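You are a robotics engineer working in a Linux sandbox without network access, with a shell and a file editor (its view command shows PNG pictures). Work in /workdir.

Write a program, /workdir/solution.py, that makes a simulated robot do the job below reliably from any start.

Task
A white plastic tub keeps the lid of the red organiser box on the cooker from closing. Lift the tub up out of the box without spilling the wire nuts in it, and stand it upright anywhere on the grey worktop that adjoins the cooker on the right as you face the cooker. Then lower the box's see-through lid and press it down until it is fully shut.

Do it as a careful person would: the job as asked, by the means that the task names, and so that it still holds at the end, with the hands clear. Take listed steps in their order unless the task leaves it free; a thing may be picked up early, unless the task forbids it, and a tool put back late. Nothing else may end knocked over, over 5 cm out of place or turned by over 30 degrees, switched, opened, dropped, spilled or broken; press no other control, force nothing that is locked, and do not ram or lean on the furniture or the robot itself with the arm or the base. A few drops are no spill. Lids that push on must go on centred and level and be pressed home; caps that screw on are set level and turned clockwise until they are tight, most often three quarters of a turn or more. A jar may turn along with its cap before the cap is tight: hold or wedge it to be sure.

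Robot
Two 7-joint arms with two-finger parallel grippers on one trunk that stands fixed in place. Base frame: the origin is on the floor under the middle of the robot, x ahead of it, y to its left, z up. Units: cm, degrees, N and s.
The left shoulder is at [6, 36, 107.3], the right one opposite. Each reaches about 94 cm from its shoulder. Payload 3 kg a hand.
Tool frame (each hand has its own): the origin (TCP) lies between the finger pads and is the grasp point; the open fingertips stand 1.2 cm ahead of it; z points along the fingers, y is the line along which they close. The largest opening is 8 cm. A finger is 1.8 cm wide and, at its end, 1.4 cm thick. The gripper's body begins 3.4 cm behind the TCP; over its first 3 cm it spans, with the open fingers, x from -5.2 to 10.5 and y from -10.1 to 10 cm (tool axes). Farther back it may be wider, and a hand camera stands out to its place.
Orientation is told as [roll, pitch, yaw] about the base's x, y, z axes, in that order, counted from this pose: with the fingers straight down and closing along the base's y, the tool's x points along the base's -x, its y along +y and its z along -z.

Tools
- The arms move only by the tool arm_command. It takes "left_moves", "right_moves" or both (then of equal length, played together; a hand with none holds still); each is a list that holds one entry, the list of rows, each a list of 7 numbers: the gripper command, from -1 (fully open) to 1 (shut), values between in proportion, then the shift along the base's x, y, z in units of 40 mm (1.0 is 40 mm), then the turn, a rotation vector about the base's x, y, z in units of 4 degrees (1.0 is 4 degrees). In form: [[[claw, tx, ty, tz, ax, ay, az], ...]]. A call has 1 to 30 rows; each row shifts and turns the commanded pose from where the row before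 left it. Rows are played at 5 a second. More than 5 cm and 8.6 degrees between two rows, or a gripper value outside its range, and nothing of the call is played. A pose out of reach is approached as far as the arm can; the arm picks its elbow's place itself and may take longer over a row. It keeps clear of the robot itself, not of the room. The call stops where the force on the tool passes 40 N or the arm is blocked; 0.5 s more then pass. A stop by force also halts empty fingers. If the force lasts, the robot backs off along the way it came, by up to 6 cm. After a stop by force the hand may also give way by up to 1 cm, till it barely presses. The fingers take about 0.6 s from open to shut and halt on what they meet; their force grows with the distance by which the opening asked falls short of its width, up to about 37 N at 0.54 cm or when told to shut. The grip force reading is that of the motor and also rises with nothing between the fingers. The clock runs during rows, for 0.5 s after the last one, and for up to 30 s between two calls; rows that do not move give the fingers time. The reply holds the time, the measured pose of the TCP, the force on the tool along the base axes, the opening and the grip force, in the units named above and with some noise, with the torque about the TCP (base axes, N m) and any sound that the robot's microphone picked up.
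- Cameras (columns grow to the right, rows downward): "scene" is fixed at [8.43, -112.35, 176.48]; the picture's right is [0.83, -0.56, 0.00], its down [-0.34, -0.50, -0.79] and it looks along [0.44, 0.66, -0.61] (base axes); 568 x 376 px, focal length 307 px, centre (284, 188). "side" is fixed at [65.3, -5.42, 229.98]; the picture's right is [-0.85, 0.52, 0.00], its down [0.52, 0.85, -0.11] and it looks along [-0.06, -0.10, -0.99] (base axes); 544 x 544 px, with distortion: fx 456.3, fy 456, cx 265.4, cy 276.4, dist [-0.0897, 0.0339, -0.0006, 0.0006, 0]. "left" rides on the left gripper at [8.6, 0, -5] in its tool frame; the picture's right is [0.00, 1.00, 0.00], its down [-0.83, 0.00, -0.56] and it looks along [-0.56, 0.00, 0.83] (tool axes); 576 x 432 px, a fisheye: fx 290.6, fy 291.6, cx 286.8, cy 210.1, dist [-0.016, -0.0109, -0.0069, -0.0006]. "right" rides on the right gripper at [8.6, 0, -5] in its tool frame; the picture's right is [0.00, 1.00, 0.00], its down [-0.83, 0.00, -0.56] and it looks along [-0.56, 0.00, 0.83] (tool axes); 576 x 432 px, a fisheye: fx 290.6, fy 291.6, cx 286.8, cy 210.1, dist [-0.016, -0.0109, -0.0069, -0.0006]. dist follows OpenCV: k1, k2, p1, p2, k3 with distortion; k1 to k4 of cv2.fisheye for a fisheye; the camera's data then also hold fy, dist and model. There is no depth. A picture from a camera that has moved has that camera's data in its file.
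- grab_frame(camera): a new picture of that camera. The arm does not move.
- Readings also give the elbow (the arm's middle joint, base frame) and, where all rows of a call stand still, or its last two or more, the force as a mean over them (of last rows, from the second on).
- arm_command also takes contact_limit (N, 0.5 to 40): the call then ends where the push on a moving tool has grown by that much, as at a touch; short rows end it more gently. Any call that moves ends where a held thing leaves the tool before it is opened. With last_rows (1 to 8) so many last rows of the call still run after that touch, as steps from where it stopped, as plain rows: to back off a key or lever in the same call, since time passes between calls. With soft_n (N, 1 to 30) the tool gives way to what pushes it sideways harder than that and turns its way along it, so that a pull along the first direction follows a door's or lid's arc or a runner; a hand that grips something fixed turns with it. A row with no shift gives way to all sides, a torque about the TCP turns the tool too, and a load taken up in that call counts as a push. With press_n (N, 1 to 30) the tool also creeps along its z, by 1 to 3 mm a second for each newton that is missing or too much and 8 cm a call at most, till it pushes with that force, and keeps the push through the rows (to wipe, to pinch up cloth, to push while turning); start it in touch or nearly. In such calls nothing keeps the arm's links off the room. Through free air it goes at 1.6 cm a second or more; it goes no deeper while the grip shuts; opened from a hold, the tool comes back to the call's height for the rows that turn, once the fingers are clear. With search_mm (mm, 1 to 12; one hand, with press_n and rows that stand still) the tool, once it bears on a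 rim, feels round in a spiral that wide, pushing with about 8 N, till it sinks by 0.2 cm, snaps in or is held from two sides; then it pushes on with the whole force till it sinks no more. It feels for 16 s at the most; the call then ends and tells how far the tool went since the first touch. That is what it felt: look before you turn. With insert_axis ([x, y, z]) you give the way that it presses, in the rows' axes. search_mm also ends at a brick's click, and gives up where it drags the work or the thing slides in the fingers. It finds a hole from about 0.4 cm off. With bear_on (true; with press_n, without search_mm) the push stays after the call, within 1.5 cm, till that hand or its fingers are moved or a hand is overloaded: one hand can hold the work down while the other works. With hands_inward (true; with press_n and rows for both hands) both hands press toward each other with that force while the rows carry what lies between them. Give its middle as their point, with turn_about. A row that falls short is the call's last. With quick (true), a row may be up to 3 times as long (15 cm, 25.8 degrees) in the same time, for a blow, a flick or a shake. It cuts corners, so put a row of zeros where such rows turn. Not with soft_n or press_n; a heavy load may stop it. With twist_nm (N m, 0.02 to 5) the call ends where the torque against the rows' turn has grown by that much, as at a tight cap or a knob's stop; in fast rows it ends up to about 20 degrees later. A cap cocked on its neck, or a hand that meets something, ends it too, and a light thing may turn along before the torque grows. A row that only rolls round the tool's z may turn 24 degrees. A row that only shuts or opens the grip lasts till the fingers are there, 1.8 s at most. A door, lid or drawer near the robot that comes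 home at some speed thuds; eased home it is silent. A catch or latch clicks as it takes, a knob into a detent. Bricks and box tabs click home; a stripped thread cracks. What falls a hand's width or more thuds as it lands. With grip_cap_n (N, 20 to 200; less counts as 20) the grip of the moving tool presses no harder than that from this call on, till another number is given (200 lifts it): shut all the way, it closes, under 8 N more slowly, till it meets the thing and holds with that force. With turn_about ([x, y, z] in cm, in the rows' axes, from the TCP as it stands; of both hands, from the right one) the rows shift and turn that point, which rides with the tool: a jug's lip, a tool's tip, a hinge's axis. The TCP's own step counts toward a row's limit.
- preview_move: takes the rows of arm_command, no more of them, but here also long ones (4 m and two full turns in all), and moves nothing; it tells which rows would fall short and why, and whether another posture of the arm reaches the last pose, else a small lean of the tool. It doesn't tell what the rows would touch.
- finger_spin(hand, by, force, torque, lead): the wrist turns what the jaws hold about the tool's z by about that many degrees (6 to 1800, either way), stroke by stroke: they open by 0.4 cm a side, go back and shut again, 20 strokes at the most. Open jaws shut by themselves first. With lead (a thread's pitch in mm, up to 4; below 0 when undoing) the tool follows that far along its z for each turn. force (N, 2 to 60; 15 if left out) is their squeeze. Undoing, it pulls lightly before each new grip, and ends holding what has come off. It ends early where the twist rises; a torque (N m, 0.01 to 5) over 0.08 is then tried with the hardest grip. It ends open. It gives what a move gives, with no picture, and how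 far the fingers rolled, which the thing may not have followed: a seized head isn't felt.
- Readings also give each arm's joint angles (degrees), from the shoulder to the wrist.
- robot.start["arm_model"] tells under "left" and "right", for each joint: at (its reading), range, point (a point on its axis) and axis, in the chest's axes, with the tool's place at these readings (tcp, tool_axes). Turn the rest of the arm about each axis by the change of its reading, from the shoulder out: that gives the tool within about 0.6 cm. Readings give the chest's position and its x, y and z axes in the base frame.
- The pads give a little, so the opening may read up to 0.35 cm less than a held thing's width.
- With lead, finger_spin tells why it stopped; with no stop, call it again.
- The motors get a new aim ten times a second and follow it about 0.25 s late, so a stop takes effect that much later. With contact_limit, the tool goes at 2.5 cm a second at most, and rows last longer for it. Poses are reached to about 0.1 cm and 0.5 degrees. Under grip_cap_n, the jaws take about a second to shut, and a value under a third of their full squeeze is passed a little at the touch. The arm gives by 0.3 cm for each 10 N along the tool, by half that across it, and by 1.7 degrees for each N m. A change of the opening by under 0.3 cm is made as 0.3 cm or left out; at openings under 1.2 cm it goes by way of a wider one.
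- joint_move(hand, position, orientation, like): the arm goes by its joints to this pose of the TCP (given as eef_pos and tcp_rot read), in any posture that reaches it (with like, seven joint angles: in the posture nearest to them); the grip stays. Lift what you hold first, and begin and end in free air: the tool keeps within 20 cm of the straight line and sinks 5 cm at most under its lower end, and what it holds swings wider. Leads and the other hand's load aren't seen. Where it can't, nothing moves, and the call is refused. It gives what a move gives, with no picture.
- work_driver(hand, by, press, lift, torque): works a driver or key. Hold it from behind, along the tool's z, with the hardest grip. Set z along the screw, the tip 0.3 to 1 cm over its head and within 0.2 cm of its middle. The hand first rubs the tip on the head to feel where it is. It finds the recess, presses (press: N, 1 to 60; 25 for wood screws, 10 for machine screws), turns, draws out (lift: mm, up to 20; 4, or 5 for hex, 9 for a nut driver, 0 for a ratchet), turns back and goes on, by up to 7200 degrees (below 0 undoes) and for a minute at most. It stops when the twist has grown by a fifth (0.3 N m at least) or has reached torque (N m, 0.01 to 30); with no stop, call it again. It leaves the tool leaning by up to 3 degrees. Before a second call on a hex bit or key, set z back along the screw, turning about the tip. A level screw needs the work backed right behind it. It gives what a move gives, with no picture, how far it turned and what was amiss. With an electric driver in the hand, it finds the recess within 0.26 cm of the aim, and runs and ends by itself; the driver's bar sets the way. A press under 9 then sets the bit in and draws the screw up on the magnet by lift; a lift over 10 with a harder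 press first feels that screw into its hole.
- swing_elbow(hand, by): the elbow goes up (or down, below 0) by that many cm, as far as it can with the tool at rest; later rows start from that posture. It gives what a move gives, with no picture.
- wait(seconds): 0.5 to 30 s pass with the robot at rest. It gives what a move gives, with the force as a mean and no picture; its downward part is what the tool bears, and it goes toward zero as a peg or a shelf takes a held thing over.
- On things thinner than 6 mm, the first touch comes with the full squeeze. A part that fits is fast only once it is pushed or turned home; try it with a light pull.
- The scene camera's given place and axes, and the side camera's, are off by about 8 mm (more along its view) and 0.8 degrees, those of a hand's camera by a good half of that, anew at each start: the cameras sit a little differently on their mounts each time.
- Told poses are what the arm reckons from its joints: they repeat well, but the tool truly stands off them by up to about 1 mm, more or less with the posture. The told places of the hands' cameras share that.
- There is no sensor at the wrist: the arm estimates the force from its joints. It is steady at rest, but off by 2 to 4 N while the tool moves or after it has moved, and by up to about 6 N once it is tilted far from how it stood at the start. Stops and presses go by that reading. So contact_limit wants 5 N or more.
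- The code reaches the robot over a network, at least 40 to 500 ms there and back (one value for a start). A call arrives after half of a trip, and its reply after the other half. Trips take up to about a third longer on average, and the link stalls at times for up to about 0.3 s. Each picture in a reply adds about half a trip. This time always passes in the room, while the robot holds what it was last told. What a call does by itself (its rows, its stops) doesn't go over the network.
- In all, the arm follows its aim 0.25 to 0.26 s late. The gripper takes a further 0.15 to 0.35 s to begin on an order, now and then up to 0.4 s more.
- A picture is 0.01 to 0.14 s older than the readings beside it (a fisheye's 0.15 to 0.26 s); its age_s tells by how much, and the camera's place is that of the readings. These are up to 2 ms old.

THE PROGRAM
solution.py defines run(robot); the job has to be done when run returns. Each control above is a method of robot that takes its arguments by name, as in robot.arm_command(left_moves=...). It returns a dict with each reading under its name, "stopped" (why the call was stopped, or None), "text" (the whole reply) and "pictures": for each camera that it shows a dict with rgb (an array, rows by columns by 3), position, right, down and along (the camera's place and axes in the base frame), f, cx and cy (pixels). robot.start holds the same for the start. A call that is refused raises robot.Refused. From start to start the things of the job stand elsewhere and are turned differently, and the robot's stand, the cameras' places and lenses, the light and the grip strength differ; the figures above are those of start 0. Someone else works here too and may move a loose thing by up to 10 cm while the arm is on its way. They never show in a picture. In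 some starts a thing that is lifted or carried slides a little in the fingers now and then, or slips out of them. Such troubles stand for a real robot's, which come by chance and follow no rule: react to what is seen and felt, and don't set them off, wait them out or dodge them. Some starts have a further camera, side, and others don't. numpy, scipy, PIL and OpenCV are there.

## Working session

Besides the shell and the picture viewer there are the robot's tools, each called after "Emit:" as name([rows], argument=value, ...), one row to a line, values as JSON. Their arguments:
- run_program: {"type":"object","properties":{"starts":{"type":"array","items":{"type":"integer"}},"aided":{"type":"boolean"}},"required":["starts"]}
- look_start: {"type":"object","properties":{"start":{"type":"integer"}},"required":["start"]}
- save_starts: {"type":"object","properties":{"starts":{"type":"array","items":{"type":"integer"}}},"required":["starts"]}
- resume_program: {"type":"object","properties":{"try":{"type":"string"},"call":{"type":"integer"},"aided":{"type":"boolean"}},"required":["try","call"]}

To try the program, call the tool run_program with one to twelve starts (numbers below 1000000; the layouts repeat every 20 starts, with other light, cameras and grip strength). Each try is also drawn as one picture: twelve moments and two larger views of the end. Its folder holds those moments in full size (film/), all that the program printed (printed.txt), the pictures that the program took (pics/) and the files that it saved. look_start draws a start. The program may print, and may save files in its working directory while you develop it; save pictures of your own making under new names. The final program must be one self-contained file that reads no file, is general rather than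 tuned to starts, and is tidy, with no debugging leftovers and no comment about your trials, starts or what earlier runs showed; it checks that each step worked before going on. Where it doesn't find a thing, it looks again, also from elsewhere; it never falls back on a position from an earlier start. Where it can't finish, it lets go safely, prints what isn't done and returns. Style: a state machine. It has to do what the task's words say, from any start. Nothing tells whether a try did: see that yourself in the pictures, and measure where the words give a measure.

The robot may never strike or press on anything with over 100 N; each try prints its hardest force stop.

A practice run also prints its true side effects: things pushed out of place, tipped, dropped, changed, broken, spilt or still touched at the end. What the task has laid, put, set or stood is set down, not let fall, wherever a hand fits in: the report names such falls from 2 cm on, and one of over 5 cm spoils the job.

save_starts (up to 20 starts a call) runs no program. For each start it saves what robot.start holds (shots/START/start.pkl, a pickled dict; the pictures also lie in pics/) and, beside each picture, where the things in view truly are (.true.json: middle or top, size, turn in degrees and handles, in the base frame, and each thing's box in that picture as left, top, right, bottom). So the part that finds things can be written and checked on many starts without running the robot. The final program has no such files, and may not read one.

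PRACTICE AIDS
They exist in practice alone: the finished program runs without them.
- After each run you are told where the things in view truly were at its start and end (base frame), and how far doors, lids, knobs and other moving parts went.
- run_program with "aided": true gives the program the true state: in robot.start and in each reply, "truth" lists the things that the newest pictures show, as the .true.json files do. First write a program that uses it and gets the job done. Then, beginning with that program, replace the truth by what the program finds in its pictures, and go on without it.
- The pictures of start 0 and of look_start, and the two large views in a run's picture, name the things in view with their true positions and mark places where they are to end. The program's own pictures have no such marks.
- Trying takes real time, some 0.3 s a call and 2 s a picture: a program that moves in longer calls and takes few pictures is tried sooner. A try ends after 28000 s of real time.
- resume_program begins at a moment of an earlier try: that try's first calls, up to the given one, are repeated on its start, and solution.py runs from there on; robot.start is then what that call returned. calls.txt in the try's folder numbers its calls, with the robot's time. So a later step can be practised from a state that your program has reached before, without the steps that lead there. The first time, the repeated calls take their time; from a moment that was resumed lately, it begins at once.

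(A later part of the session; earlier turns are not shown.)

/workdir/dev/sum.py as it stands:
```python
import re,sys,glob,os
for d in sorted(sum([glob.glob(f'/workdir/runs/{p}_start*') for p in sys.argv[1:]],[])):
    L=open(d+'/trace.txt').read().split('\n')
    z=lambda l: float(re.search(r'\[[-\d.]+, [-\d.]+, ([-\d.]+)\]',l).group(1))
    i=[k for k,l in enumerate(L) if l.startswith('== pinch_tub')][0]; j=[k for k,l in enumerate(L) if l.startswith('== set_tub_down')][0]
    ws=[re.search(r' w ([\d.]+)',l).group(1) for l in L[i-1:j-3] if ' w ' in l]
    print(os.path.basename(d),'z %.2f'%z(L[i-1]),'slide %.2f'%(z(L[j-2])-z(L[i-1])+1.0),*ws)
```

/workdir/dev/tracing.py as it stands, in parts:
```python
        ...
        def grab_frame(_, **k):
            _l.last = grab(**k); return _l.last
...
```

```bash
cd /workdir/runs; for r in $(ls | sed 's/_start.*//' | sort -u); do d=$(ls -d ${r}_start* | head -1); echo "$r $(grep -h -E '^(LIFT_PACE|CARRY_PACE|PINCH_DEPTHS?|PINCH_FORCE|VARIANT)' $d/solution.py | cut -c1-70 | sed 's/ *#.*//' | tr '\n' ';')"; done; cat 030_start0/printed.txt; cat 030_start0/calls.txt | head -30 | cut -c1-200
```

```text
002 
003 
004 
005 PINCH_DEPTH = 1.4;PINCH_FORCE = 20;
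006 PINCH_DEPTH = 1.4;PINCH_FORCE = 20;
007 PINCH_DEPTH = 1.4;PINCH_FORCE = 20;
008 PINCH_DEPTH = 1.4;PINCH_FORCE = 200;
009 PINCH_DEPTH = 1.4;PINCH_FORCE = 20;VARIANT = ('right', 270., 24., -1, 1.4, 0.);
010 PINCH_DEPTH = 1.4;PINCH_FORCE = 20;VARIANT = ('right', 180., 0., 1, 1.4, 12.);
011 PINCH_DEPTH = 1.4;PINCH_FORCE = 20;VARIANT = ('right', 225., 0., -1, 2.4, 0.);
012 PINCH_DEPTH = 1.4;PINCH_FORCE = 20;VARIANT = ('right', 225., 8., -1, 2.3, 0.);
013 PINCH_DEPTH = 1.4;PINCH_FORCE = 20;VARIANT = ('right', 225., 0., -1, 1.4, 0.);
014 PINCH_DEPTH = 1.4;PINCH_FORCE = 20;VARIANT = ('right', 180., 0., 1, 2.1, 0.);
015 PINCH_DEPTH = 1.4;PINCH_FORCE = 20;VARIANT = ('right', 270., 20., -1, 2.0, 0.);
016 PINCH_DEPTH = 1.4;PINCH_FORCE = 20;VARIANT = ('right', 225., 0., -1, 2.0, 0.);
017 PINCH_DEPTH = 1.4;PINCH_FORCE = 20;VARIANT = ('right', 225., 0., -1, 2.7, 0.);
018 PINCH_DEPTH = 1.4;PINCH_FORCE = 20;VARIANT = ('left', 135., 0., 1, 2.4, 0.);
019 PINCH_DEPTHS = {0: 2.6, 8: 2.5, 16: 2.1, 24: 1.6};PINCH_FORCE = 20;CARRY_PACE = 1.3;
020 PINCH_DEPTHS = {0: 2.6, 8: 2.5, 16: 2.1, 24: 1.6};PINCH_FORCE = 20;CARRY_PACE = 1.3;
021 PINCH_DEPTHS = {0: 2.6, 8: 2.5, 16: 2.1, 24: 1.6};PINCH_FORCE = 20;CARRY_PACE = 1.3;VARIANT = (38.6, 2.6, 1.5, 20, 0);
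022 PINCH_DEPTHS = {0: 2.6, 8: 2.5, 16: 2.1, 24: 1.6};PINCH_FORCE = 20;CARRY_PACE = 1.3;VARIANT = (38.6, 2.6, 1.5, 20, 6);
023 PINCH_DEPTHS = {0: 2.6, 8: 2.5, 16: 2.1, 24: 1.6};PINCH_FORCE = 20;CARRY_PACE = 1.3;VARIANT = (45, 2.7, 1.6, 200, 0);
024 PINCH_DEPTHS = {0: 2.7, 8: 2.5, 16: 2.1, 24: 1.6};PINCH_FORCE = 20;CARRY_PACE = 1.3;
025 PINCH_DEPTHS = {0: 2.7, 8: 2.5, 16: 2.1, 24: 1.6};PINCH_FORCE = 20;CARRY_PACE = 1.3;
026 PINCH_DEPTHS = {0: 2.7, 8: 2.5, 16: 2.1, 24: 1.6};PINCH_FORCE = 20;LIFT_PACE, CARRY_PACE = 2.2, 4.6;
027 PINCH_DEPTHS = {0: 2.7, 8: 2.5, 16: 2.1, 24: 1.6};PINCH_FORCE = 20;LIFT_PACE, CARRY_PACE = 2.2, 4.6;VARIANT = (47, 2.7, 1.8, 20, 0);
028 PINCH_DEPTHS = {0: 2.7, 8: 2.5, 16: 2.1, 24: 1.6};PINCH_FORCE = 20;LIFT_PACE, CARRY_PACE = 2.2, 4.6;
029 PINCH_DEPTHS = {0: 2.7, 8: 2.5, 16: 2.1, 24: 1.6};PINCH_FORCE = 20;LIFT_PACE, CARRY_PACE = 2.2, 4.6;
030 PINCH_DEPTHS = {0: 2.7, 8: 2.5, 16: 2.1, 24: 1.6};PINCH_FORCE = 20;LIFT_PACE, CARRY_PACE = 2.2, 4.6;
Done: the tub stands on the worktop and the lid is shut.
1 0.1 s grab_frame
2 3.6 s arm_command
3 6.0 s arm_command
4 6.1 s grab_frame
5 9.4 s arm_command
6 12.6 s arm_command
7 12.7 s grab_frame
8 13.0 s grab_frame
9 17.1 s arm_command
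10 17.2 s grab_frame
11 20.1 s arm_command
12 20.2 s grab_frame
13 20.5 s grab_frame
14 23.8 s arm_command
15 29.9 s arm_command
16 30.0 s grab_frame
17 36.7 s arm_command
18 36.8 s grab_frame
19 41.5 s arm_command
20 43.9 s arm_command
21 48.7 s arm_command
22 50.8 s arm_command
23 52.1 s arm_command
24 53.9 s arm_command
25 56.3 s arm_command
26 56.3 s grab_frame
27 61.3 s arm_command
28 64.4 s arm_command
29 64.5 s grab_frame
30 68.4 s arm_command
```

```bash
cd /workdir/runs; for r in 009 010 011 012 013 014 015 016 017 018 021 022 023; do for d in ${r}_start*; do echo "## $d"; cut -c1-130 $d/exp.txt 2>/dev/null | head -14; done; done | head -230
```

```text
## 009_start102
('right', 270.0, 24.0, -1, 1.4, 0.0) at True
shut 16.6 w 0.38 rel [ 0.3  4.  -2.6] tilt 0 1.1,-1.2 -1.3,-1.1 -1.2,1.3 1.2,1.2
up 19.1 w 0.38 rel [ 0.3  4.  -2.7] tilt 2 0.9,-1.1 -1.6,-0.5 0.7,1.1X -0.9,1.4X
y-8 23.1 w 0.35 rel [ 0.5  4.  -2.7] tilt 6 1.0,-1.1 -1.7,-0.5 0.7,1.1X -0.9,1.4X
y-24 30.6 w 0.3 rel [ 0.7  3.9 -2.7] tilt 10 1.1,-1.1 -1.6,-0.6 0.7,1.1X -0.9,1.4X
y-8 60.4 w 0.3 rel [ 0.8  4.  -2.7] tilt 12 1.0,-1.0 -1.7,-0.5 0.7,1.1X -0.9,1.3X
end True 64.1
## 009_start106
('right', 270.0, 24.0, -1, 1.4, 0.0) at True
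shut 16.1 w 0.37 rel [ 0.1  4.1 -2.6] tilt 0 -1.3,-1.2 1.2,-1.2 -1.2,1.2 1.2,1.2
y-16 48.1 w 0.33 rel [ 0.3  4.1 -2.6] tilt 2 -1.2,-1.2 1.3,-1.2 -1.2,1.2 1.3,1.2
end True 62.8
## 009_start107
('right', 270.0, 24.0, -1, 1.4, 0.0) at True
shut 16.4 w 0.34 rel [ 0.1  4.2 -2.6] tilt 0 1.2,-1.2 -1.2,1.2 1.2,1.2
y-16 25.9 w 0.31 rel [ 0.4  4.1 -2.5] tilt 7 1.5,-1.1 -0.9,1.2 1.6,1.2
end True 61.6
## 009_start43
('right', 270.0, 24.0, -1, 1.4, 0.0) at True
shut 17.2 w 0.35 rel [ 0.1  4.2 -2.7] tilt 0 -1.2,-1.2 1.2,-1.3 -1.1,1.2 1.3,1.1
end True 65.6
## 010_start102
('right', 180.0, 0.0, 1, 1.4, 12.0) at True
shut 17.2 w 0.46 gf 23.9 rel [ 4.2 -0.1 -2.6] tilt 0 -1.2,-1.2 -1.2,1.2 1.2,-1.2 1.2,1.2
tilt 19.7 w 0.46 gf 24.5 rel [ 4.7 -0.1 -1.6] tilt 12 -0.7,-1.2 -0.7,1.2 1.6,1.2 1.6,-1.2
up 22.1 w 0.46 gf 23.8 rel [ 4.8 -0.1 -1.8] tilt 13 -1.9,1.1X -1.3,-1.1X 0.8,1.2X 1.1,-1.4X
y-8 26.4 w 0.46 gf 25.0 rel [ 4.7 -0.1 -1.9] tilt 12 -2.1,0.3X -1.3,-1.0X 0.8,1.2X 1.1,-1.4X
end True 43.3 23.7
## 011_start102
('right', 225.0, 0.0, -1, 2.4, 0.0) at True
shut 16.5 w 0.41 gf 23.9 rel [ 3.   2.8 -1.5] tilt 1 -1.2,-1.2 -1.2,1.2 1.2,-1.2 1.2,1.2
end True 40.1 23.9
## 012_start102
('right', 225.0, 8.0, -1, 2.3, 0.0) at True
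shut 16.3 w 0.43 gf 23.4 rel [ 2.9  2.8 -1.7] tilt 1 -1.2,-1.2 1.2,-1.2 -1.2,1.2 1.2,1.2
y-8 23.1 w 0.35 gf 24.2 rel [ 3.   2.7 -1.7] tilt 4 -1.1,-1.3 -1.2,1.1 1.4,-1.2 1.2,1.2
end 40.5 w 0.35 gf 24.1 rel [ 3.   2.6 -1.8] tilt 4 -1.1,-1.3 -1.2,1.1 1.3,-1.1 1.2,1.2
## 012_start107
('right', 225.0, 8.0, -1, 2.3, 0.0) at True
shut 16.4 w 0.42 gf 19.4 rel [ 2.9  2.8 -1.6] tilt 0 -1.2,-1.1 -1.2,1.3 1.2,-1.1 1.2,1.3
y-32 35.5 w 0.34 gf 17.7 rel [ 2.9  2.8 -1.6] tilt 2 -1.1,-1.3 -1.2,1.2 1.3,-1.2 1.2,1.2
end 39.7 w 0.34 gf 17.8 rel [ 2.9  2.8 -1.7] tilt 2 -1.1,-1.2 -1.2,1.2 1.3,-1.1 1.2,1.3
## 013_start102
('right', 225.0, 0.0, -1, 1.4, 0.0) at True
shut 16.5 w 0.43 gf 23.9 rel [ 3.   2.9 -2.6] tilt 0 -1.3,-1.2 1.1,-1.2 -1.3,1.2 1.1,1.2
up 19.5 w 0.41 gf 24.4 rel [ 2.9  2.9 -2.8] tilt 1 -1.3,-1.3 1.4,-1.2X -0.8,1.3X 1.6,1.4X
end 40.3 w 0.41 gf 24.1 rel [ 2.9  2.9 -2.8] tilt 1 -1.4,-1.3 1.4,-1.2X -0.9,1.3X 1.5,1.4X
## 014_start102
('right', 180.0, 0.0, 1, 2.1, 0.0) at True
shut 17.0 w 0.46 gf 23.9 rel [ 4.2 -0.1 -1.8] tilt 1 -1.3,-1.2 -1.2,1.3 1.2,-1.3 1.4,1.1
up 20.0 w 0.46 gf 24.5 rel [ 4.1 -0.1 -2. ] tilt 1 -0.2,-1.1 -0.4,1.4X 1.4,0.2X 1.7,-1.6X
y-24 32.8 w 0.46 gf 23.8 rel [ 4.2 -0.1 -2.1] tilt 1 -0.3,-1.0 -0.5,1.5X 1.3,0.2X 1.6,-1.6X
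end 41.2 w 0.46 gf 24.6 rel [ 4.1 -0.1 -2. ] tilt 1 -0.3,-1.0 -0.5,1.5X 1.3,0.2X 1.6,-1.6X
## 015_start102
('right', 270.0, 20.0, -1, 2.0, 0.0) at True
shut 16.6 w 0.38 gf 23.9 rel [ 0.2  3.9 -2. ] tilt 0 1.1,-1.2 -1.3,-1.0 1.3,1.2 -1.2,1.4
up 19.6 w 0.35 gf 24.4 rel [ 0.3  4.  -2.3] tilt 3 1.1,-0.6 -1.6,0.3 0.7,1.7X -1.0,2.3
y-16 28.3 w 0.35 gf 24.1 rel [ 0.2  3.9 -2.2] tilt 3 1.1,-0.4 -1.6,0.4 0.7,1.9X -1.0,2.4
end 41.1 w 0.35 gf 24.6 rel [ 0.3  3.9 -2.3] tilt 3 1.1,-0.5 -1.6,0.3 0.6,1.8X -1.0,2.3
## 016_start102
('right', 225.0, 0.0, -1, 2.0, 0.0) at True
shut 16.6 w 0.43 gf 23.9 rel [ 2.9  2.8 -2. ] tilt 0 -1.2,-1.1 1.2,-1.1 -1.3,1.3 1.1,1.3
y-16 27.9 w 0.38 gf 24.1 rel [ 3.   2.8 -2. ] tilt 3 -1.1,-1.3 -1.3,1.1 1.3,-1.2 1.1,1.2
end 36.2 w 0.38 gf 23.9 rel [ 3.   2.7 -1.9] tilt 3 -1.2,-1.2 -1.3,1.2 1.2,-1.1 1.1,1.2
## 017_start102
('right', 225.0, 0.0, -1, 2.7, 0.0) at True
shut 16.5 w 0.43 gf 23.9 rel [ 2.9  2.8 -1.3] tilt 0 -1.3,-1.2 1.1,-1.2 -1.3,1.2 1.1,1.2
end 35.8 w 0.41 gf 24.0 rel [ 2.9  2.8 -1.2] tilt 0 -1.2,-1.2 1.2,-1.2 -1.3,1.2 1.2,1.2
## 018_start102
('left', 135.0, 0.0, 1, 2.4, 0.0) at True
shut 16.1 w 0.41 gf 24.3 rel [ 2.8 -2.8 -1.6] tilt 1 -1.2,1.2 1.2,1.2 -1.2,-1.2 1.2,-1.2
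y-32 35.6 w 0.35 gf 23.9 rel [ 2.9 -2.8 -1.6] tilt 4 -1.0,1.4 -1.1,-1.0 1.4,1.3 1.3,-1.1
end 35.6 w 0.35 gf 23.9 rel [ 2.9 -2.8 -1.6] tilt 4 -1.0,1.4 -1.1,-1.0 1.4,1.3 1.3,-1.1
## 021_start102
(38.6, 2.6, 1.5, 20, 0) right off 0.12
shut 17.5 w 0.3 rel 3.2 2.49 -1.33 t 1 | -1.2,-1.2 -1.2,1.2 1.2,-1.2 1.2,1.2
0 20.5 w 0.24 rel 3.2 2.51 -1.5 t 1 | -1.1,-1.2 -0.7,1.7X 1.5,0.1X 1.1,1.5X
end 20.5 w 0.24 rel 3.2 2.51 -1.5 t 1 | -1.1,-1.2 -0.7,1.7X 1.5,0.1X 1.1,1.5X
## 021_start106
(38.6, 2.6, 1.5, 20, 0) left off 0.06
shut 17.5 w 0.26 rel 3.23 -2.53 -1.38 t 1 | -1.2,1.2 -1.2,-1.2 1.2,1.2 1.2,-1.2
8 40.2 w 0.26 rel 3.1 -2.52 -1.4 t 1 | -1.1,1.1 -1.1,-1.3 1.3,1.1 1.3,-1.3
end 79.3 w 0.26 rel 3.15 -2.55 -1.41 t 1 | -1.2,1.2 -1.2,-1.2 1.2,1.2 1.2,-1.2
## 021_start107
(38.6, 2.6, 1.5, 20, 0) right off 0.14
shut 16.6 w 0.27 rel 3.09 2.55 -1.38 t 1 | -1.1,-1.2 -1.1,1.2 1.3,-1.2 1.3,1.2
end 76.5 w 0.27 rel 3.12 2.55 -1.38 t 1 | -1.2,-1.2 -1.2,1.2 1.2,-1.2 1.2,1.2
## 021_start109
(38.6, 2.6, 1.5, 20, 0) left off 0.12
shut 17.7 w 0.27 rel 3.21 -2.52 -1.38 t 1 | -1.2,1.2 -1.2,-1.2 1.2,1.2 1.2,-1.2
0 20.8 w 0.27 rel 3.16 -2.59 -1.54 t 2 | -1.2,1.0 -1.0,-1.1X 1.8,0.9X 1.4,-1.3X
end 20.8 w 0.27 rel 3.16 -2.59 -1.54 t 2 | -1.2,1.0 -1.0,-1.1X 1.8,0.9X 1.4,-1.3X
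## 021_start43
(38.6, 2.6, 1.5, 20, 0) left off 0.10
shut 17.7 w 0.28 rel 3.18 -2.54 -1.38 t 1 | -1.1,1.2 -1.1,-1.2 1.2,1.3 1.2,-1.2
0 20.8 w 0.28 rel 3.2 -2.49 -1.58 t 1 | -1.1,1.1 -0.9,-1.5X 1.8,0.3X 1.8,-1.5
end 20.8 w 0.28 rel 3.2 -2.49 -1.58 t 1 | -1.1,1.1 -0.9,-1.5X 1.8,0.3X 1.8,-1.5
## 022_start102
(38.6, 2.6, 1.5, 20, 6) right off 0.12
shut 17.5 w 0.3 rel 3.2 2.49 -1.33 t 1 | -1.2,-1.2 -1.2,1.2 1.2,-1.2 1.2,1.2
tilt 19.2 w 0.3 rel 3.25 2.58 -0.92 t 7 | -1.0,-1.0 -0.9,1.4 1.4,-1.0 1.5,1.4
end 32.4 w 0.3 rel 3.23 2.57 -0.93 t 7 | -1.0,-1.0 -0.9,1.4 1.4,-1.0 1.5,1.4
## 022_start109
(38.6, 2.6, 1.5, 20, 6) left off 0.12
shut 17.7 w 0.27 rel 3.21 -2.52 -1.38 t 1 | -1.2,1.2 -1.2,-1.2 1.2,1.2 1.2,-1.2
tilt 19.5 w 0.27 rel 3.28 -2.67 -0.99 t 7 | -1.0,1.1 -1.0,-1.3 1.4,1.1 1.4,-1.3
end 32.4 w 0.29 rel 3.31 -2.66 -0.92 t 7 | -1.0,1.1 -1.0,-1.3 1.4,1.1 1.4,-1.3
## 022_start43
(38.6, 2.6, 1.5, 20, 6) left off 0.25
shut 18.0 w 0.32 rel 3.18 -2.54 -1.35 t 1 | -1.3,1.1 -1.2,-1.2 1.1,1.2 1.2,-1.2
tilt 19.8 w 0.32 rel 3.21 -2.62 -1.02 t 6 | -1.0,1.0 -1.0,-1.4 1.4,1.1 1.4,-1.3
0 22.2 w 0.28 rel 3.25 -2.69 -1.09 t 7 | -1.1,1.1 -0.6,-0.8X 1.9,1.0X 1.9,-1.2X
end 22.2 w 0.28 rel 3.25 -2.69 -1.09 t 7 | -1.1,1.1 -0.6,-0.8X 1.9,1.0X 1.9,-1.2X
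## 023_start102
(45, 2.7, 1.6, 200, 0) right off 0.11
shut 16.9 w 0.43 rel 2.92 2.74 -1.4 t 1 | -1.3,-1.1 1.1,-1.2 -1.3,1.3 1.1,1.2
end 30.0 w 0.43 rel 2.94 2.81 -1.34 t 1 | -1.3,-1.2 1.1,-1.2 -1.3,1.2 1.1,1.2
## 023_start106
(45, 2.7, 1.6, 200, 0) left off 0.05
shut 15.7 w 0.41 rel 2.8 -2.91 -1.36 t 1 | -1.2,1.2 -1.2,-1.2 1.2,1.2 1.2,-1.2
4 28.7 w 0.3 rel 2.8 -2.9 -1.31 t 3 | -0.9,1.4 -1.2,-1.0 1.5,1.2 1.3,-1.2
end 28.7 w 0.3 rel 2.8 -2.9 -1.31 t 3 | -0.9,1.4 -1.2,-1.0 1.5,1.2 1.3,-1.2
## 023_start107
(45, 2.7, 1.6, 200, 0) right off 0.11
shut 16.2 w 0.34 rel 2.76 2.93 -1.17 t 1 | -1.1,-1.3 -1.1,1.1 1.3,-1.3 1.3,1.1
0 18.6 w 0.34 rel 2.77 2.89 -1.3 t 1 | -0.9,-0.8 1.6,-1.1X -0.6,1.5X 1.6,1.0X
end 18.6 w 0.34 rel 2.77 2.89 -1.3 t 1 | -0.9,-0.8 1.6,-1.1X -0.6,1.5X 1.6,1.0X
## 023_start109
(45, 2.7, 1.6, 200, 0) left off 0.11
shut 17.3 w 0.4 rel 2.84 -2.83 -1.3 t 1 | -1.2,1.1 -1.2,-1.2 1.2,1.1 1.2,-1.2
end 30.7 w 0.4 rel 2.83 -2.84 -1.34 t 1 | -1.2,1.2 -1.2,-1.2 1.2,1.1 1.2,-1.2
## 023_start43
(45, 2.7, 1.6, 200, 0) left off 0.03
shut 16.9 w 0.38 rel 2.8 -2.89 -1.35 t 0 | -1.1,1.2 -1.2,-1.2 1.3,1.2 1.2,-1.2
1 22.1 w 0.35 rel 2.87 -2.86 -1.28 t 3 | -1.0,1.3 -1.1,-1.1 1.4,1.2 1.2,-1.2
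end 30.3 w 0.35 rel 2.83 -2.87 -1.26 t 3 | -1.0,1.4 -1.1,-1.0 1.4,1.2 1.3,-1.2
```

```bash
cd /workdir/dev; python sum.py 024 025 026 030 2>&1 | cut -c1-150; for d in ../runs/02[456]_start*; do echo -n "$(basename $d) "; grep -h -A1 '== approach_tub -> PINCH' $d/trace.txt | tail -1 | cut -c1-45; done | head -40
```

```text
024_start102 z 98.43 slide 0.10 0.43 0.43 0.38 0.38 0.38 0.38
024_start106 z 98.47 slide 0.00 0.44 0.44 0.44 0.44 0.44 0.44
024_start107 z 98.47 slide 0.07 0.41 0.38 0.38 0.38 0.38 0.38
024_start109 z 98.46 slide 0.07 0.4 0.38 0.38 0.38 0.36 0.36
024_start200 z 98.48 slide 0.03 0.39 0.39 0.39 0.39 0.39 0.39
024_start201 z 98.61 slide 0.12 0.43 0.43 0.43 0.43 0.35 0.35
024_start203 z 98.52 slide -0.03 0.42 0.42 0.42 0.42 0.42 0.42
024_start208 z 98.47 slide -0.01 0.44 0.44 0.44 0.44 0.44 0.44
024_start212 z 98.42 slide 0.03 0.43 0.43 0.43 0.43 0.43 0.43
024_start213 z 98.37 slide 0.01 0.44 0.44 0.44 0.44 0.44 0.44
024_start214 z 98.55 slide 0.00 0.43 0.43 0.43 0.43 0.43 0.43
024_start43 z 98.56 slide 0.00 0.45 0.45 0.45 0.45 0.45 0.45
025_start300 z 98.60 slide 0.25 0.4 0.39 0.39 0.39 0.27 0.27
025_start301 z 98.55 slide 0.09 0.42 0.42 0.42 0.42 0.4 0.4
025_start302 z 98.39 slide 0.00 0.39 0.39 0.39 0.39 0.39 0.39
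025_start303 z 98.55 slide 0.02 0.38 0.38 0.38 0.38 0.38 0.38
025_start304 z 98.43 slide 0.24 0.41 0.34 0.34 0.29 0.29 0.29
025_start306 z 98.61 slide 0.14 0.38 0.36 0.29 0.29 0.29 0.29
025_start307 z 98.51 slide 0.27 0.43 0.43 0.43 0.43 0.43 0.42
025_start309 z 98.44 slide 0.02 0.43 0.43 0.43 0.43 0.43 0.43
025_start310 z 98.55 slide 0.01 0.42 0.42 0.42 0.42 0.42 0.42
025_start312 z 110.21 slide -11.59 1.82 1.82 7.99 7.99 1.82 1.82 1.82 0.43 0.43 0.43 0.43 0.43 0.43
025_start313 z 98.54 slide 0.02 0.36 0.36 0.36 0.36 0.27 0.27
025_start315 z 98.54 slide 0.22 0.42 0.42 0.38 0.38 0.38 0.38
026_start102 z 98.44 slide 0.03 0.43 0.38 0.38
026_start107 z 98.62 slide 0.00 0.41 0.41 0.41
026_start109 z 98.57 slide 0.01 0.4 0.4 0.4
026_start201 z 98.59 slide 0.08 0.43 0.39 0.39
026_start300 z 98.43 slide 0.17 0.42 0.4 0.4
026_start301 z 98.53 slide 0.19 0.4 0.4 0.4
026_start304 z 98.41 slide 0.05 0.4 0.27 0.27
026_start306 z 98.64 slide 0.05 0.38 0.34 0.34
026_start307 z 98.44 slide 0.14 0.42 0.42 0.42
026_start313 z 98.65 slide -0.02 0.38 0.38 0.38
026_start315 z 98.45 slide 0.14 0.42 0.38 0.38
026_start43 z 98.41 slide 0.07 0.45 0.38 0.32
030_start0 z 98.60 slide 0.11 0.41 0.41 0.41
030_start5 z 98.45 slide 0.06 0.42 0.29 0.29
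024_start102    pinch right 227.28941120162239 0 -1 [70.4,
024_start106    pinch left 133.09898126193158 0 1 [72.6, -
024_start107    pinch right 226.5246429408209 0 -1 [75.2, 
024_start109    pinch left 133.02496361883755 0 1 [73.5, -
024_start200    pinch right 226.1476446963687 0 -1 [70.3, 
024_start201    pinch left 133.00697824912413 0 1 [70.5, -
024_start203    pinch left 133.2524685607494 0 1 [72.3, -1
024_start208    pinch right 226.89662275578374 0 -1 [69.6,
024_start212    pinch right 132.85388262454182 0 1 [70.5, 
024_start213    pinch left 133.7389694875187 0 1 [72.6, -1
024_start214    pinch right 226.8499500133516 0 -1 [75.3, 
024_start43    pinch left 132.56915402378692 0 1 [72.9, -
025_start300    pinch right 227.2017516669683 0 -1 [70.5, 
025_start301    pinch left 133.1847484410699 0 1 [70.5, -1
025_start302    pinch right 227.56012970002575 0 -1 [70.4,
025_start303    pinch left 132.88336203774855 0 1 [72.4, -
025_start304    pinch right 226.48206557244265 0 -1 [70.5,
025_start306    pinch left 133.71701278874636 0 1 [72.9, -
025_start307    pinch right 227.4326562548244 0 -1 [74.5, 
025_start309    pinch left 133.04492626385215 0 1 [73.6, -
025_start310    pinch right 227.01568864537 0 -1 [75.5, -2
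025_start312    pinch right 133.03538030450878 0 1 [69.7, 
025_start313    pinch left 133.16059974999578 0 1 [74.5, -
025_start315    pinch right 226.86192648099293 0 -1 [70.0,
026_start102    pinch right 227.21717827701198 0 -1 [70.4,
026_start107    pinch right 226.58696169568557 0 -1 [75.2,
026_start109    pinch left 133.02944408132785 0 1 [73.5, -
026_start201    pinch left 132.93124068676204 0 1 [70.5, -
026_start300    pinch right 227.19114177040214 0 -1 [70.5,
026_start301    pinch left 133.22520725238556 0 1 [70.5, -
026_start304    pinch right 226.4514061410851 0 -1 [70.0, 
026_start306    pinch left 133.73070768543255 0 1 [72.4, -
026_start307    pinch right 227.38604685616355 0 -1 [74.5,
026_start313    pinch left 132.97506722194078 0 1 [73.0, -
026_start315    pinch right 226.84026849662754 0 -1 [70.0,
026_start43    pinch left 132.4971012440671 0 1 [72.9, -1
```

```bash
cd /workdir; sed -n 17,26p runs/026_start307/calls.txt; sed -n 14,28p runs/026_start307/trace.txt | cut -c1-150; sed -n 14,24p runs/026_start300/calls.txt
cat > solution.py <<'EOF'
import numpy as np
def run(robot):
    out = open('exp.txt', 'w')
    r = robot.start
    side = 'right' if r['right_gripper_width'] < 1 else 'left'
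    robot.grab_frame(camera=side)
    def note(r):
        T = r['truth']; c = [t for t in T if 'cup' in t['name']][0]; p = np.array(c['centre'])
        box = [t['centre'] for t in T if t['name'] == 'screw organiser']
        nuts = [(np.array(t['centre']) - p, t['tilt']) for t in T if 'nut' in t['name'] and np.linalg.norm((np.array(t['centre']) - p)[:2]) < 4.5 and abs(t['centre'][2] - p[2]) < 4]
        e = np.array(r[side + '_eef_pos'])
        print(r['time'], 'z', e[2], 'rel', (p - e).round(2), 't', c['tilt'], 'yaw', c['yaw'], 'w', r[side + '_gripper_width'], 'gf', r[side + '_grip_force'], 'F', r[side + '_ft_force'], box,
              *[f'{n[0]:.1f},{n[1]:.1f}' + ('X' if t > 45 else '') for n, t in nuts], r['stopped'] or '', file=out, flush=True)
    note(robot.arm_command(**{side + '_moves': [[[1, 0, 0, 0, 0, 0, 0]]]}))
    for k in range(16):
        note(robot.arm_command(**{side + '_moves': [[[1, 0, 0, 0.125, 0, 0, 0]]]}))
EOF
```

```text
17 44.9 s arm_command
18 46.1 s arm_command
19 47.9 s arm_command
20 50.2 s arm_command
21 50.3 s grab_frame
22 55.3 s arm_command
23 58.5 s arm_command
24 58.5 s grab_frame
25 62.4 s arm_command
26 65.2 s arm_command
   23.5 r 26  [52.78, 16.41, 117.63] [6.0, -0.0, -43.0] F [-0.8, -0.6, -0.6] w 1.79  
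   look 4 right 
   30.2 r 6 10 [61.29, 16.27, 105.89] [6.0, 1.0, -42.0] F [-0.5, 0.0, -0.4] w 1.79  
   look 5 right 
== approach_tub -> PINCH_TUB t=30.2 right w=1.79 box ([70.75, 20.06, 97.55], np.float64(0.4), 70.0) tub ([64.63, 19.99, 101.13], 1.1)
   pinch right 227.38604685616355 0 -1 [74.5, -22.4, 92.9]
   35.0 r 20 6 [61.84, 17.11, 98.43] [6.0, 1.0, -43.0] F [0.5, -0.3, -1.6] w 1.79  
   37.1 r 5  [61.84, 17.1, 98.44] [6.0, 1.0, -43.0] F [0.5, -0.3, -1.5] w 0.42  
== pinch_tub -> CARRY_TUB t=37.1 right w=0.42 box ([70.75, 20.06, 97.55], np.float64(0.4), 70.0) tub ([64.63, 19.99, 101.13], 1.1)
   42.0 r 22  [71.8, -25.29, 99.22] [7.0, 0.0, -43.0] F [1.2, -0.1, 0.2] w 0.42  
== carry_tub -> SET_TUB_DOWN t=42.0 right w=0.42 box ([70.75, 20.06, 97.55], np.float64(0.4), 70.0) tub ([74.52, -22.4, 101.98], 0.2)
   44.9 r 19 6 [71.81, -25.3, 97.58] [7.0, 0.0, -43.0] F [0.5, 0.1, 0.6] w 0.42  ['stopped in row 12 (right hand): the force on the tool changed by as
   46.1 r 11 6 [71.8, -25.3, 97.57] [7.0, 0.0, -43.0] F [0.4, 0.5, 0.5] w 0.42  ['stopped in row 3 (right hand): the force on the tool changed by as m
   47.9 r 5  [71.8, -25.3, 97.58] [7.0, 0.0, -43.0] F [0.1, 0.6, 0.1] w 1.81  
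   50.2 r 9  [71.18, -25.94, 105.0] [7.0, 0.0, -43.0] F [-0.8, -0.2, -0.2] w 1.81  
14 34.5 s arm_command
15 36.7 s arm_command
16 41.5 s arm_command
17 43.4 s arm_command
18 44.7 s arm_command
19 46.7 s arm_command
20 49.1 s arm_command
21 49.2 s grab_frame
22 54.2 s arm_command
23 57.4 s arm_command
24 57.5 s grab_frame
```

Emit:
resume_program(try="026_start307", call=15, aided=true)

```text
start 307: the program ran to its end; ended at 51 s after 18 calls; force stops 0; side effects: wire nut tipped; wire nut tipped; wire nut tipped; wire nut was pushed out of place; wire nut was pushed out of place; wire nut was pushed out of place; picture: runs/031_start307/film.png
truly, at the start (base frame, cm): empty mixing cup middle [64.7, 20.0, 97.2], turned 0.0 degrees; right worktop top [93.0, -55.0, 92.2], turned 0.0 degrees; screw organiser lid middle [78.9, 20.0, 110.0], turned to 71.9 degrees (shut 0.0, open 100.0); wire nut middle [62.3, 29.6, 94.4], turned -89.0 degrees; wire nut middle [63.5, 18.8, 94.8], turned 0.0 degrees; wire nut middle [65.9, 21.2, 94.8], turned 0.0 degrees; wire nut middle [62.4, 34.1, 94.4], turned -90.0 degrees; wire nut middle [65.9, 18.8, 94.8], turned 0.0 degrees; wire nut middle [67.2, 29.5, 94.4], turned -85.0 degrees; wire nut middle [66.8, 34.2, 94.4], turned -89.0 degrees
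truly, at the end (base frame, cm): empty mixing cup middle [64.6, 20.1, 105.1], turned 3.0 degrees; right worktop top [93.0, -55.0, 92.2], turned 0.0 degrees; screw organiser lid middle [78.9, 20.0, 110.0], turned to 71.9 degrees (shut 0.0, open 100.0); wire nut middle [63.8, 19.0, 102.6], turned -5.0 degrees; wire nut middle [66.6, 19.4, 102.0], turned -43.0 degrees; wire nut middle [65.8, 21.0, 102.0], turned -39.0 degrees; wire nut middle [62.4, 10.5, 94.4], turned -95.0 degrees; wire nut middle [66.8, 10.4, 94.4], turned -93.0 degrees; screw organiser middle [70.4, 20.0, 95.2], turned -90.0 degrees; wire nut middle [62.6, 5.5, 94.4], turned -93.0 degrees; wire nut middle [62.3, 29.6, 94.4], turned -89.0 degrees; wire nut middle [67.1, 5.6, 94.4], turned -94.0 degrees; wire nut middle [67.2, 29.5, 94.4], turned -85.0 degrees; cabinet knob middle [74.6, 10.1, 94.5], turned -87.0 degrees; old hinge middle [76.9, 18.0, 93.7], turned -93.0 degrees; cabinet knob middle [74.4, 6.0, 94.5], turned -88.0 degrees
truly, parts that move: screw organiser lid turns from 0 (shut) to 100 (open) degrees: 71.9 at the start, 71.9 to 71.9 on the way, 71.9 at the end; range front right knob turns from 180 (shut) to 0 (open) degrees: 180 at the start, 180 to 180 on the way, 180 at the end
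```

Emit:
resume_program(try="026_start300", call=15, aided=true)

```text
start 300: the program ran to its end; ended at 51 s after 18 calls; force stops 0; side effects: tint cup is still touched; picture: runs/032_start300/film.png
truly, at the start (base frame, cm): empty mixing cup middle [63.0, 20.0, 97.2], turned 0.0 degrees; right worktop top [88.0, -55.0, 92.2], turned 0.0 degrees; screw organiser lid middle [77.2, 20.0, 110.0], turned to 72.0 degrees (shut 0.0, open 100.0)
truly, at the end (base frame, cm): empty mixing cup middle [62.8, 20.0, 104.7], turned 3.0 degrees; right worktop top [88.0, -55.0, 92.2], turned 0.0 degrees; screw organiser lid middle [77.2, 20.0, 110.0], turned to 72.0 degrees (shut 0.0, open 100.0); wire nut middle [64.1, 18.8, 102.2], turned 2.0 degrees; wire nut middle [64.0, 21.2, 102.2], turned 2.0 degrees; wire nut middle [60.7, 10.5, 94.4], turned -95.0 degrees; wire nut middle [65.1, 10.4, 94.4], turned -93.0 degrees; screw organiser middle [68.7, 20.0, 95.2], turned -90.0 degrees; wire nut middle [60.9, 5.5, 94.4], turned -93.0 degrees; wire nut middle [60.6, 29.6, 94.4], turned -89.0 degrees; wire nut middle [65.4, 5.6, 94.4], turned -94.0 degrees; wire nut middle [65.5, 29.5, 94.4], turned -85.0 degrees; cabinet knob middle [72.9, 10.1, 94.5], turned -87.0 degrees; old hinge middle [75.2, 18.0, 93.7], turned -93.0 degrees; cabinet knob middle [72.7, 6.0, 94.5], turned -88.0 degrees; old hinge middle [74.9, 22.2, 93.7], turned -88.0 degrees
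truly, parts that move: screw organiser lid turns from 0 (shut) to 100 (open) degrees: 72 at the start, 72 to 72 on the way, 72 at the end; range front right knob turns from 180 (shut) to 0 (open) degrees: 180 at the start, 180 to 180 on the way, 180 at the end
```

```bash
cd /workdir/runs; for d in $(ls -td */ | head -2); do echo $d; cat $d/exp.txt | cut -c1-210; done
```

```text
032_start300/
37.6 z 98.45 rel [ 2.62  3.02 -1.25] t 0 yaw 2.0 w 0.42 gf 20.6 F [1.7, -0.4, 1.9] [[68.7, 20.0, 95.2]] 1.3,-1.2 1.3,1.2 
38.4 z 98.94 rel [ 2.73  3.01 -1.74] t 0 yaw 2.0 w 0.6 gf 0.1 F [0.1, 0.2, -1.2] [[68.7, 20.0, 95.2]] 1.2,-1.2 1.2,1.2 
39.2 z 99.5 rel [ 2.65  3.02 -1.8 ] t 0 yaw 3.0 w 0.4 gf 20.6 F [1.9, -1.0, -1.4] [[68.7, 20.0, 95.2]] 1.3,-1.2 1.3,1.3 
40.0 z 100.01 rel [ 2.62  3.01 -1.71] t 0 yaw 3.0 w 0.4 gf 20.9 F [0.1, 0.3, -2.9] [[68.7, 20.0, 95.2]] 1.3,-1.2 1.3,1.3 
40.8 z 100.49 rel [ 2.64  3.03 -1.79] t 0 yaw 3.0 w 0.4 gf 20.5 F [0.5, -1.7, -2.2] [[68.7, 20.0, 95.2]] 1.3,-1.2 1.3,1.3 
41.6 z 100.94 rel [ 2.63  3.05 -1.74] t 0 yaw 3.0 w 0.4 gf 20.8 F [-0.4, -1.0, -2.1] [[68.7, 20.0, 95.2]] 1.3,-1.2 1.3,1.2 
42.4 z 101.46 rel [ 2.64  3.06 -1.76] t 0 yaw 3.0 w 0.4 gf 21.1 F [-0.5, -2.7, -1.1] [[68.7, 20.0, 95.2]] 1.3,-1.2 1.3,1.2 
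43.2 z 101.97 rel [ 2.64  3.05 -1.77] t 0 yaw 3.0 w 0.4 gf 20.3 F [1.6, -1.2, -2.2] [[68.7, 20.0, 95.2]] 1.3,-1.2 1.2,1.2 
44.0 z 102.44 rel [ 2.63  3.09 -1.74] t 0 yaw 3.0 w 0.4 gf 20.4 F [1.5, -2.8, -0.2] [[68.7, 20.0, 95.2]] 1.3,-1.2 1.3,1.2 
44.8 z 102.98 rel [ 2.66  3.05 -1.78] t 0 yaw 3.0 w 0.4 gf 20.5 F [-0.8, 0.0, -1.2] [[68.7, 20.0, 95.2]] 1.3,-1.2 1.3,1.2 
45.6 z 103.47 rel [ 2.65  3.08 -1.77] t 0 yaw 3.0 w 0.4 gf 20.6 F [0.8, -0.3, -0.9] [[68.7, 20.0, 95.2]] 1.3,-1.2 1.2,1.2 
46.6 z 103.93 rel [ 2.67  3.08 -1.73] t 0 yaw 3.0 w 0.4 gf 20.8 F [-0.4, -2.0, -1.0] [[68.7, 20.0, 95.2]] 1.3,-1.2 1.2,1.2 
47.4 z 104.45 rel [ 2.66  3.09 -1.75] t 0 yaw 3.0 w 0.4 gf 20.5 F [-0.4, -2.8, -1.2] [[68.7, 20.0, 95.2]] 1.3,-1.2 1.2,1.2 
48.2 z 104.91 rel [ 2.65  2.99 -1.71] t 0 yaw 3.0 w 0.4 gf 20.9 F [-0.5, -1.1, -3.0] [[68.7, 20.0, 95.2]] 1.3,-1.2 1.2,1.3 
49.0 z 105.47 rel [ 2.65  3.02 -1.77] t 0 yaw 3.0 w 0.4 gf 20.9 F [1.4, 0.7, -2.9] [[68.7, 20.0, 95.2]] 1.3,-1.2 1.2,1.3 
49.8 z 105.92 rel [ 2.64  3.06 -1.72] t 0 yaw 3.0 w 0.4 gf 20.5 F [2.5, 1.7, -2.3] [[68.7, 20.0, 95.2]] 1.3,-1.2 1.3,1.3 
50.6 z 106.4 rel [ 2.65  3.06 -1.8 ] t 0 yaw 3.0 w 0.4 gf 20.1 F [0.7, -0.6, -1.1] [[68.7, 20.0, 95.2]] 1.3,-1.2 1.2,1.2 
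031_start307/
37.9 z 98.44 rel [ 2.74  2.98 -1.24] t 0 yaw 2.0 w 0.42 gf 19.3 F [0.5, -0.3, -1.5] [[70.4, 20.0, 95.2]] -1.2,-1.3 1.2,-1.3 1.2,1.1 
38.7 z 98.94 rel [ 2.76  2.98 -1.24] t 0 yaw 2.0 w 0.42 gf 19.8 F [0.0, -0.5, -1.2] [[70.4, 20.0, 95.2]] -1.1,-1.3 1.2,-1.3 1.2,1.1 
39.4 z 99.46 rel [ 2.76  2.99 -1.26] t 0 yaw 2.0 w 0.42 gf 19.1 F [0.0, -1.3, -0.6] [[70.4, 20.0, 95.2]] -1.2,-1.3 1.2,-1.3 1.2,1.1 
40.1 z 99.93 rel [ 2.73  2.93 -1.23] t 0 yaw 2.0 w 0.42 gf 19.5 F [0.0, -1.7, 0.0] [[70.4, 20.0, 95.2]] -1.1,-1.3 1.3,-1.3 1.3,1.1 
40.9 z 100.44 rel [ 2.75  3.02 -1.24] t 0 yaw 2.0 w 0.42 gf 20.0 F [0.1, -0.7, -0.2] [[70.4, 20.0, 95.2]] -1.1,-1.3 1.3,-1.3 1.3,1.0 
41.6 z 100.97 rel [ 2.74  2.93 -1.27] t 0 yaw 2.0 w 0.42 gf 19.4 F [0.6, -0.3, -0.2] [[70.4, 20.0, 95.2]] -1.1,-1.3 1.3,-1.3 1.2,1.1 
42.4 z 101.42 rel [ 2.75  2.95 -1.22] t 0 yaw 2.0 w 0.42 gf 19.5 F [0.6, -0.2, -1.0] [[70.4, 20.0, 95.2]] -1.1,-1.3 1.2,-1.3 1.2,1.1 
43.1 z 101.99 rel [ 2.76  2.94 -1.19] t 0 yaw 2.0 w 0.42 gf 19.0 F [0.6, -0.5, -1.6] [[70.4, 20.0, 95.2]] -1.1,-1.3 1.3,-1.3 1.2,1.1 
44.8 z 102.48 rel [ 2.75  3.04 -1.38] t 1 yaw 3.0 w 0.42 gf 18.9 F [0.7, 0.0, -1.2] [[70.4, 20.0, 95.2]] -0.9,-1.1 2.0,-0.7X 1.1,0.9X 
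45.5 z 102.95 rel [ 2.76  2.97 -1.35] t 1 yaw 3.0 w 0.42 gf 18.9 F [-0.7, 0.2, -0.3] [[70.4, 20.0, 95.2]] -0.9,-1.1 2.0,-0.6X 1.1,1.0X 
46.3 z 103.44 rel [ 2.76  2.96 -1.44] t 1 yaw 3.0 w 0.42 gf 19.0 F [-0.1, -0.2, -0.5] [[70.4, 20.0, 95.2]] -0.9,-1.1 2.0,-0.6X 1.1,1.0X 
47.0 z 103.94 rel [ 2.74  2.98 -1.34] t 1 yaw 3.0 w 0.42 gf 19.1 F [0.0, 0.0, -0.8] [[70.4, 20.0, 95.2]] -0.8,-1.1 2.0,-0.6X 1.2,1.0X 
47.7 z 104.47 rel [ 2.74  2.98 -1.37] t 1 yaw 3.0 w 0.42 gf 19.4 F [0.0, -1.1, -0.9] [[70.4, 20.0, 95.2]] -0.8,-1.1 2.0,-0.6X 1.2,1.0X 
48.5 z 104.92 rel [ 2.75  2.98 -1.42] t 1 yaw 3.0 w 0.42 gf 18.8 F [1.5, -1.5, -0.5] [[70.4, 20.0, 95.2]] -0.8,-1.1 2.0,-0.6X 1.2,0.9X 
49.2 z 105.47 rel [ 2.74  2.98 -1.37] t 1 yaw 3.0 w 0.42 gf 19.4 F [0.2, -0.8, 0.1] [[70.4, 20.0, 95.2]] -0.8,-1.1 2.0,-0.6X 1.2,0.9X 
50.0 z 105.93 rel [ 2.73  3.   -1.43] t 1 yaw 3.0 w 0.42 gf 18.9 F [-1.3, -0.3, -0.2] [[70.4, 20.0, 95.2]] -0.9,-1.1 2.0,-0.6X 1.2,0.9X 
50.7 z 106.46 rel [ 2.72  3.04 -1.36] t 1 yaw 3.0 w 0.42 gf 19.0 F [-0.1, -0.7, -1.0] [[70.4, 20.0, 95.2]] -0.8,-1.1 2.0,-0.7X 1.2,0.9X 
```

```bash
cd /workdir/runs; cat 027_start300/exp.txt | cut -c1-120; cat 031_start307/calls.txt | sed -n 20,30p
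```

```text
(47, 2.7, 1.8, 20, 0) right off 0.14
shut 16.6 w 0.42 rel 2.7 3.05 -1.21 t 0 | -1.2,-1.2 1.2,-1.2 -1.2,1.2 1.2,1.2
shut 0.42 21.3
via wide 0.35 0.4 39.1
via wide 0.42 0.59 0.0
n 27.3 w 0.59 rel 2.62 3.0 -1.19 t 0 | -1.1,-1.2 1.3,-1.2 -1.1,1.2 1.2,1.2
via wide 0.47 0.55 0.1
via wide 0.52 0.55 0.0
via wide 0.57 0.7 0.0
n 43.4 w 0.7 rel 2.62 3.0 -1.19 t 0 | -1.1,-1.2 1.3,-1.2 -1.1,1.2 1.2,1.2
via wide 0.65 0.79 0.1
n 48.4 w 0.79 rel 2.62 3.0 -1.19 t 0 | -1.1,-1.2 1.3,-1.2 -1.1,1.2 1.2,1.2
from shut 0.35 0.42 20.4
from shut 0.42 0.4 38.9
from shut 0.47 0.42 17.4
from shut 0.52 0.52 0.0
from shut 0.57 0.75 0.0
20 40.1 s arm_command
21 40.9 s arm_command
22 41.6 s arm_command
23 42.4 s arm_command
24 43.1 s arm_command
25 44.8 s arm_command
26 45.5 s arm_command
27 46.3 s arm_command
28 47.0 s arm_command
29 47.7 s arm_command
30 48.5 s arm_command
```

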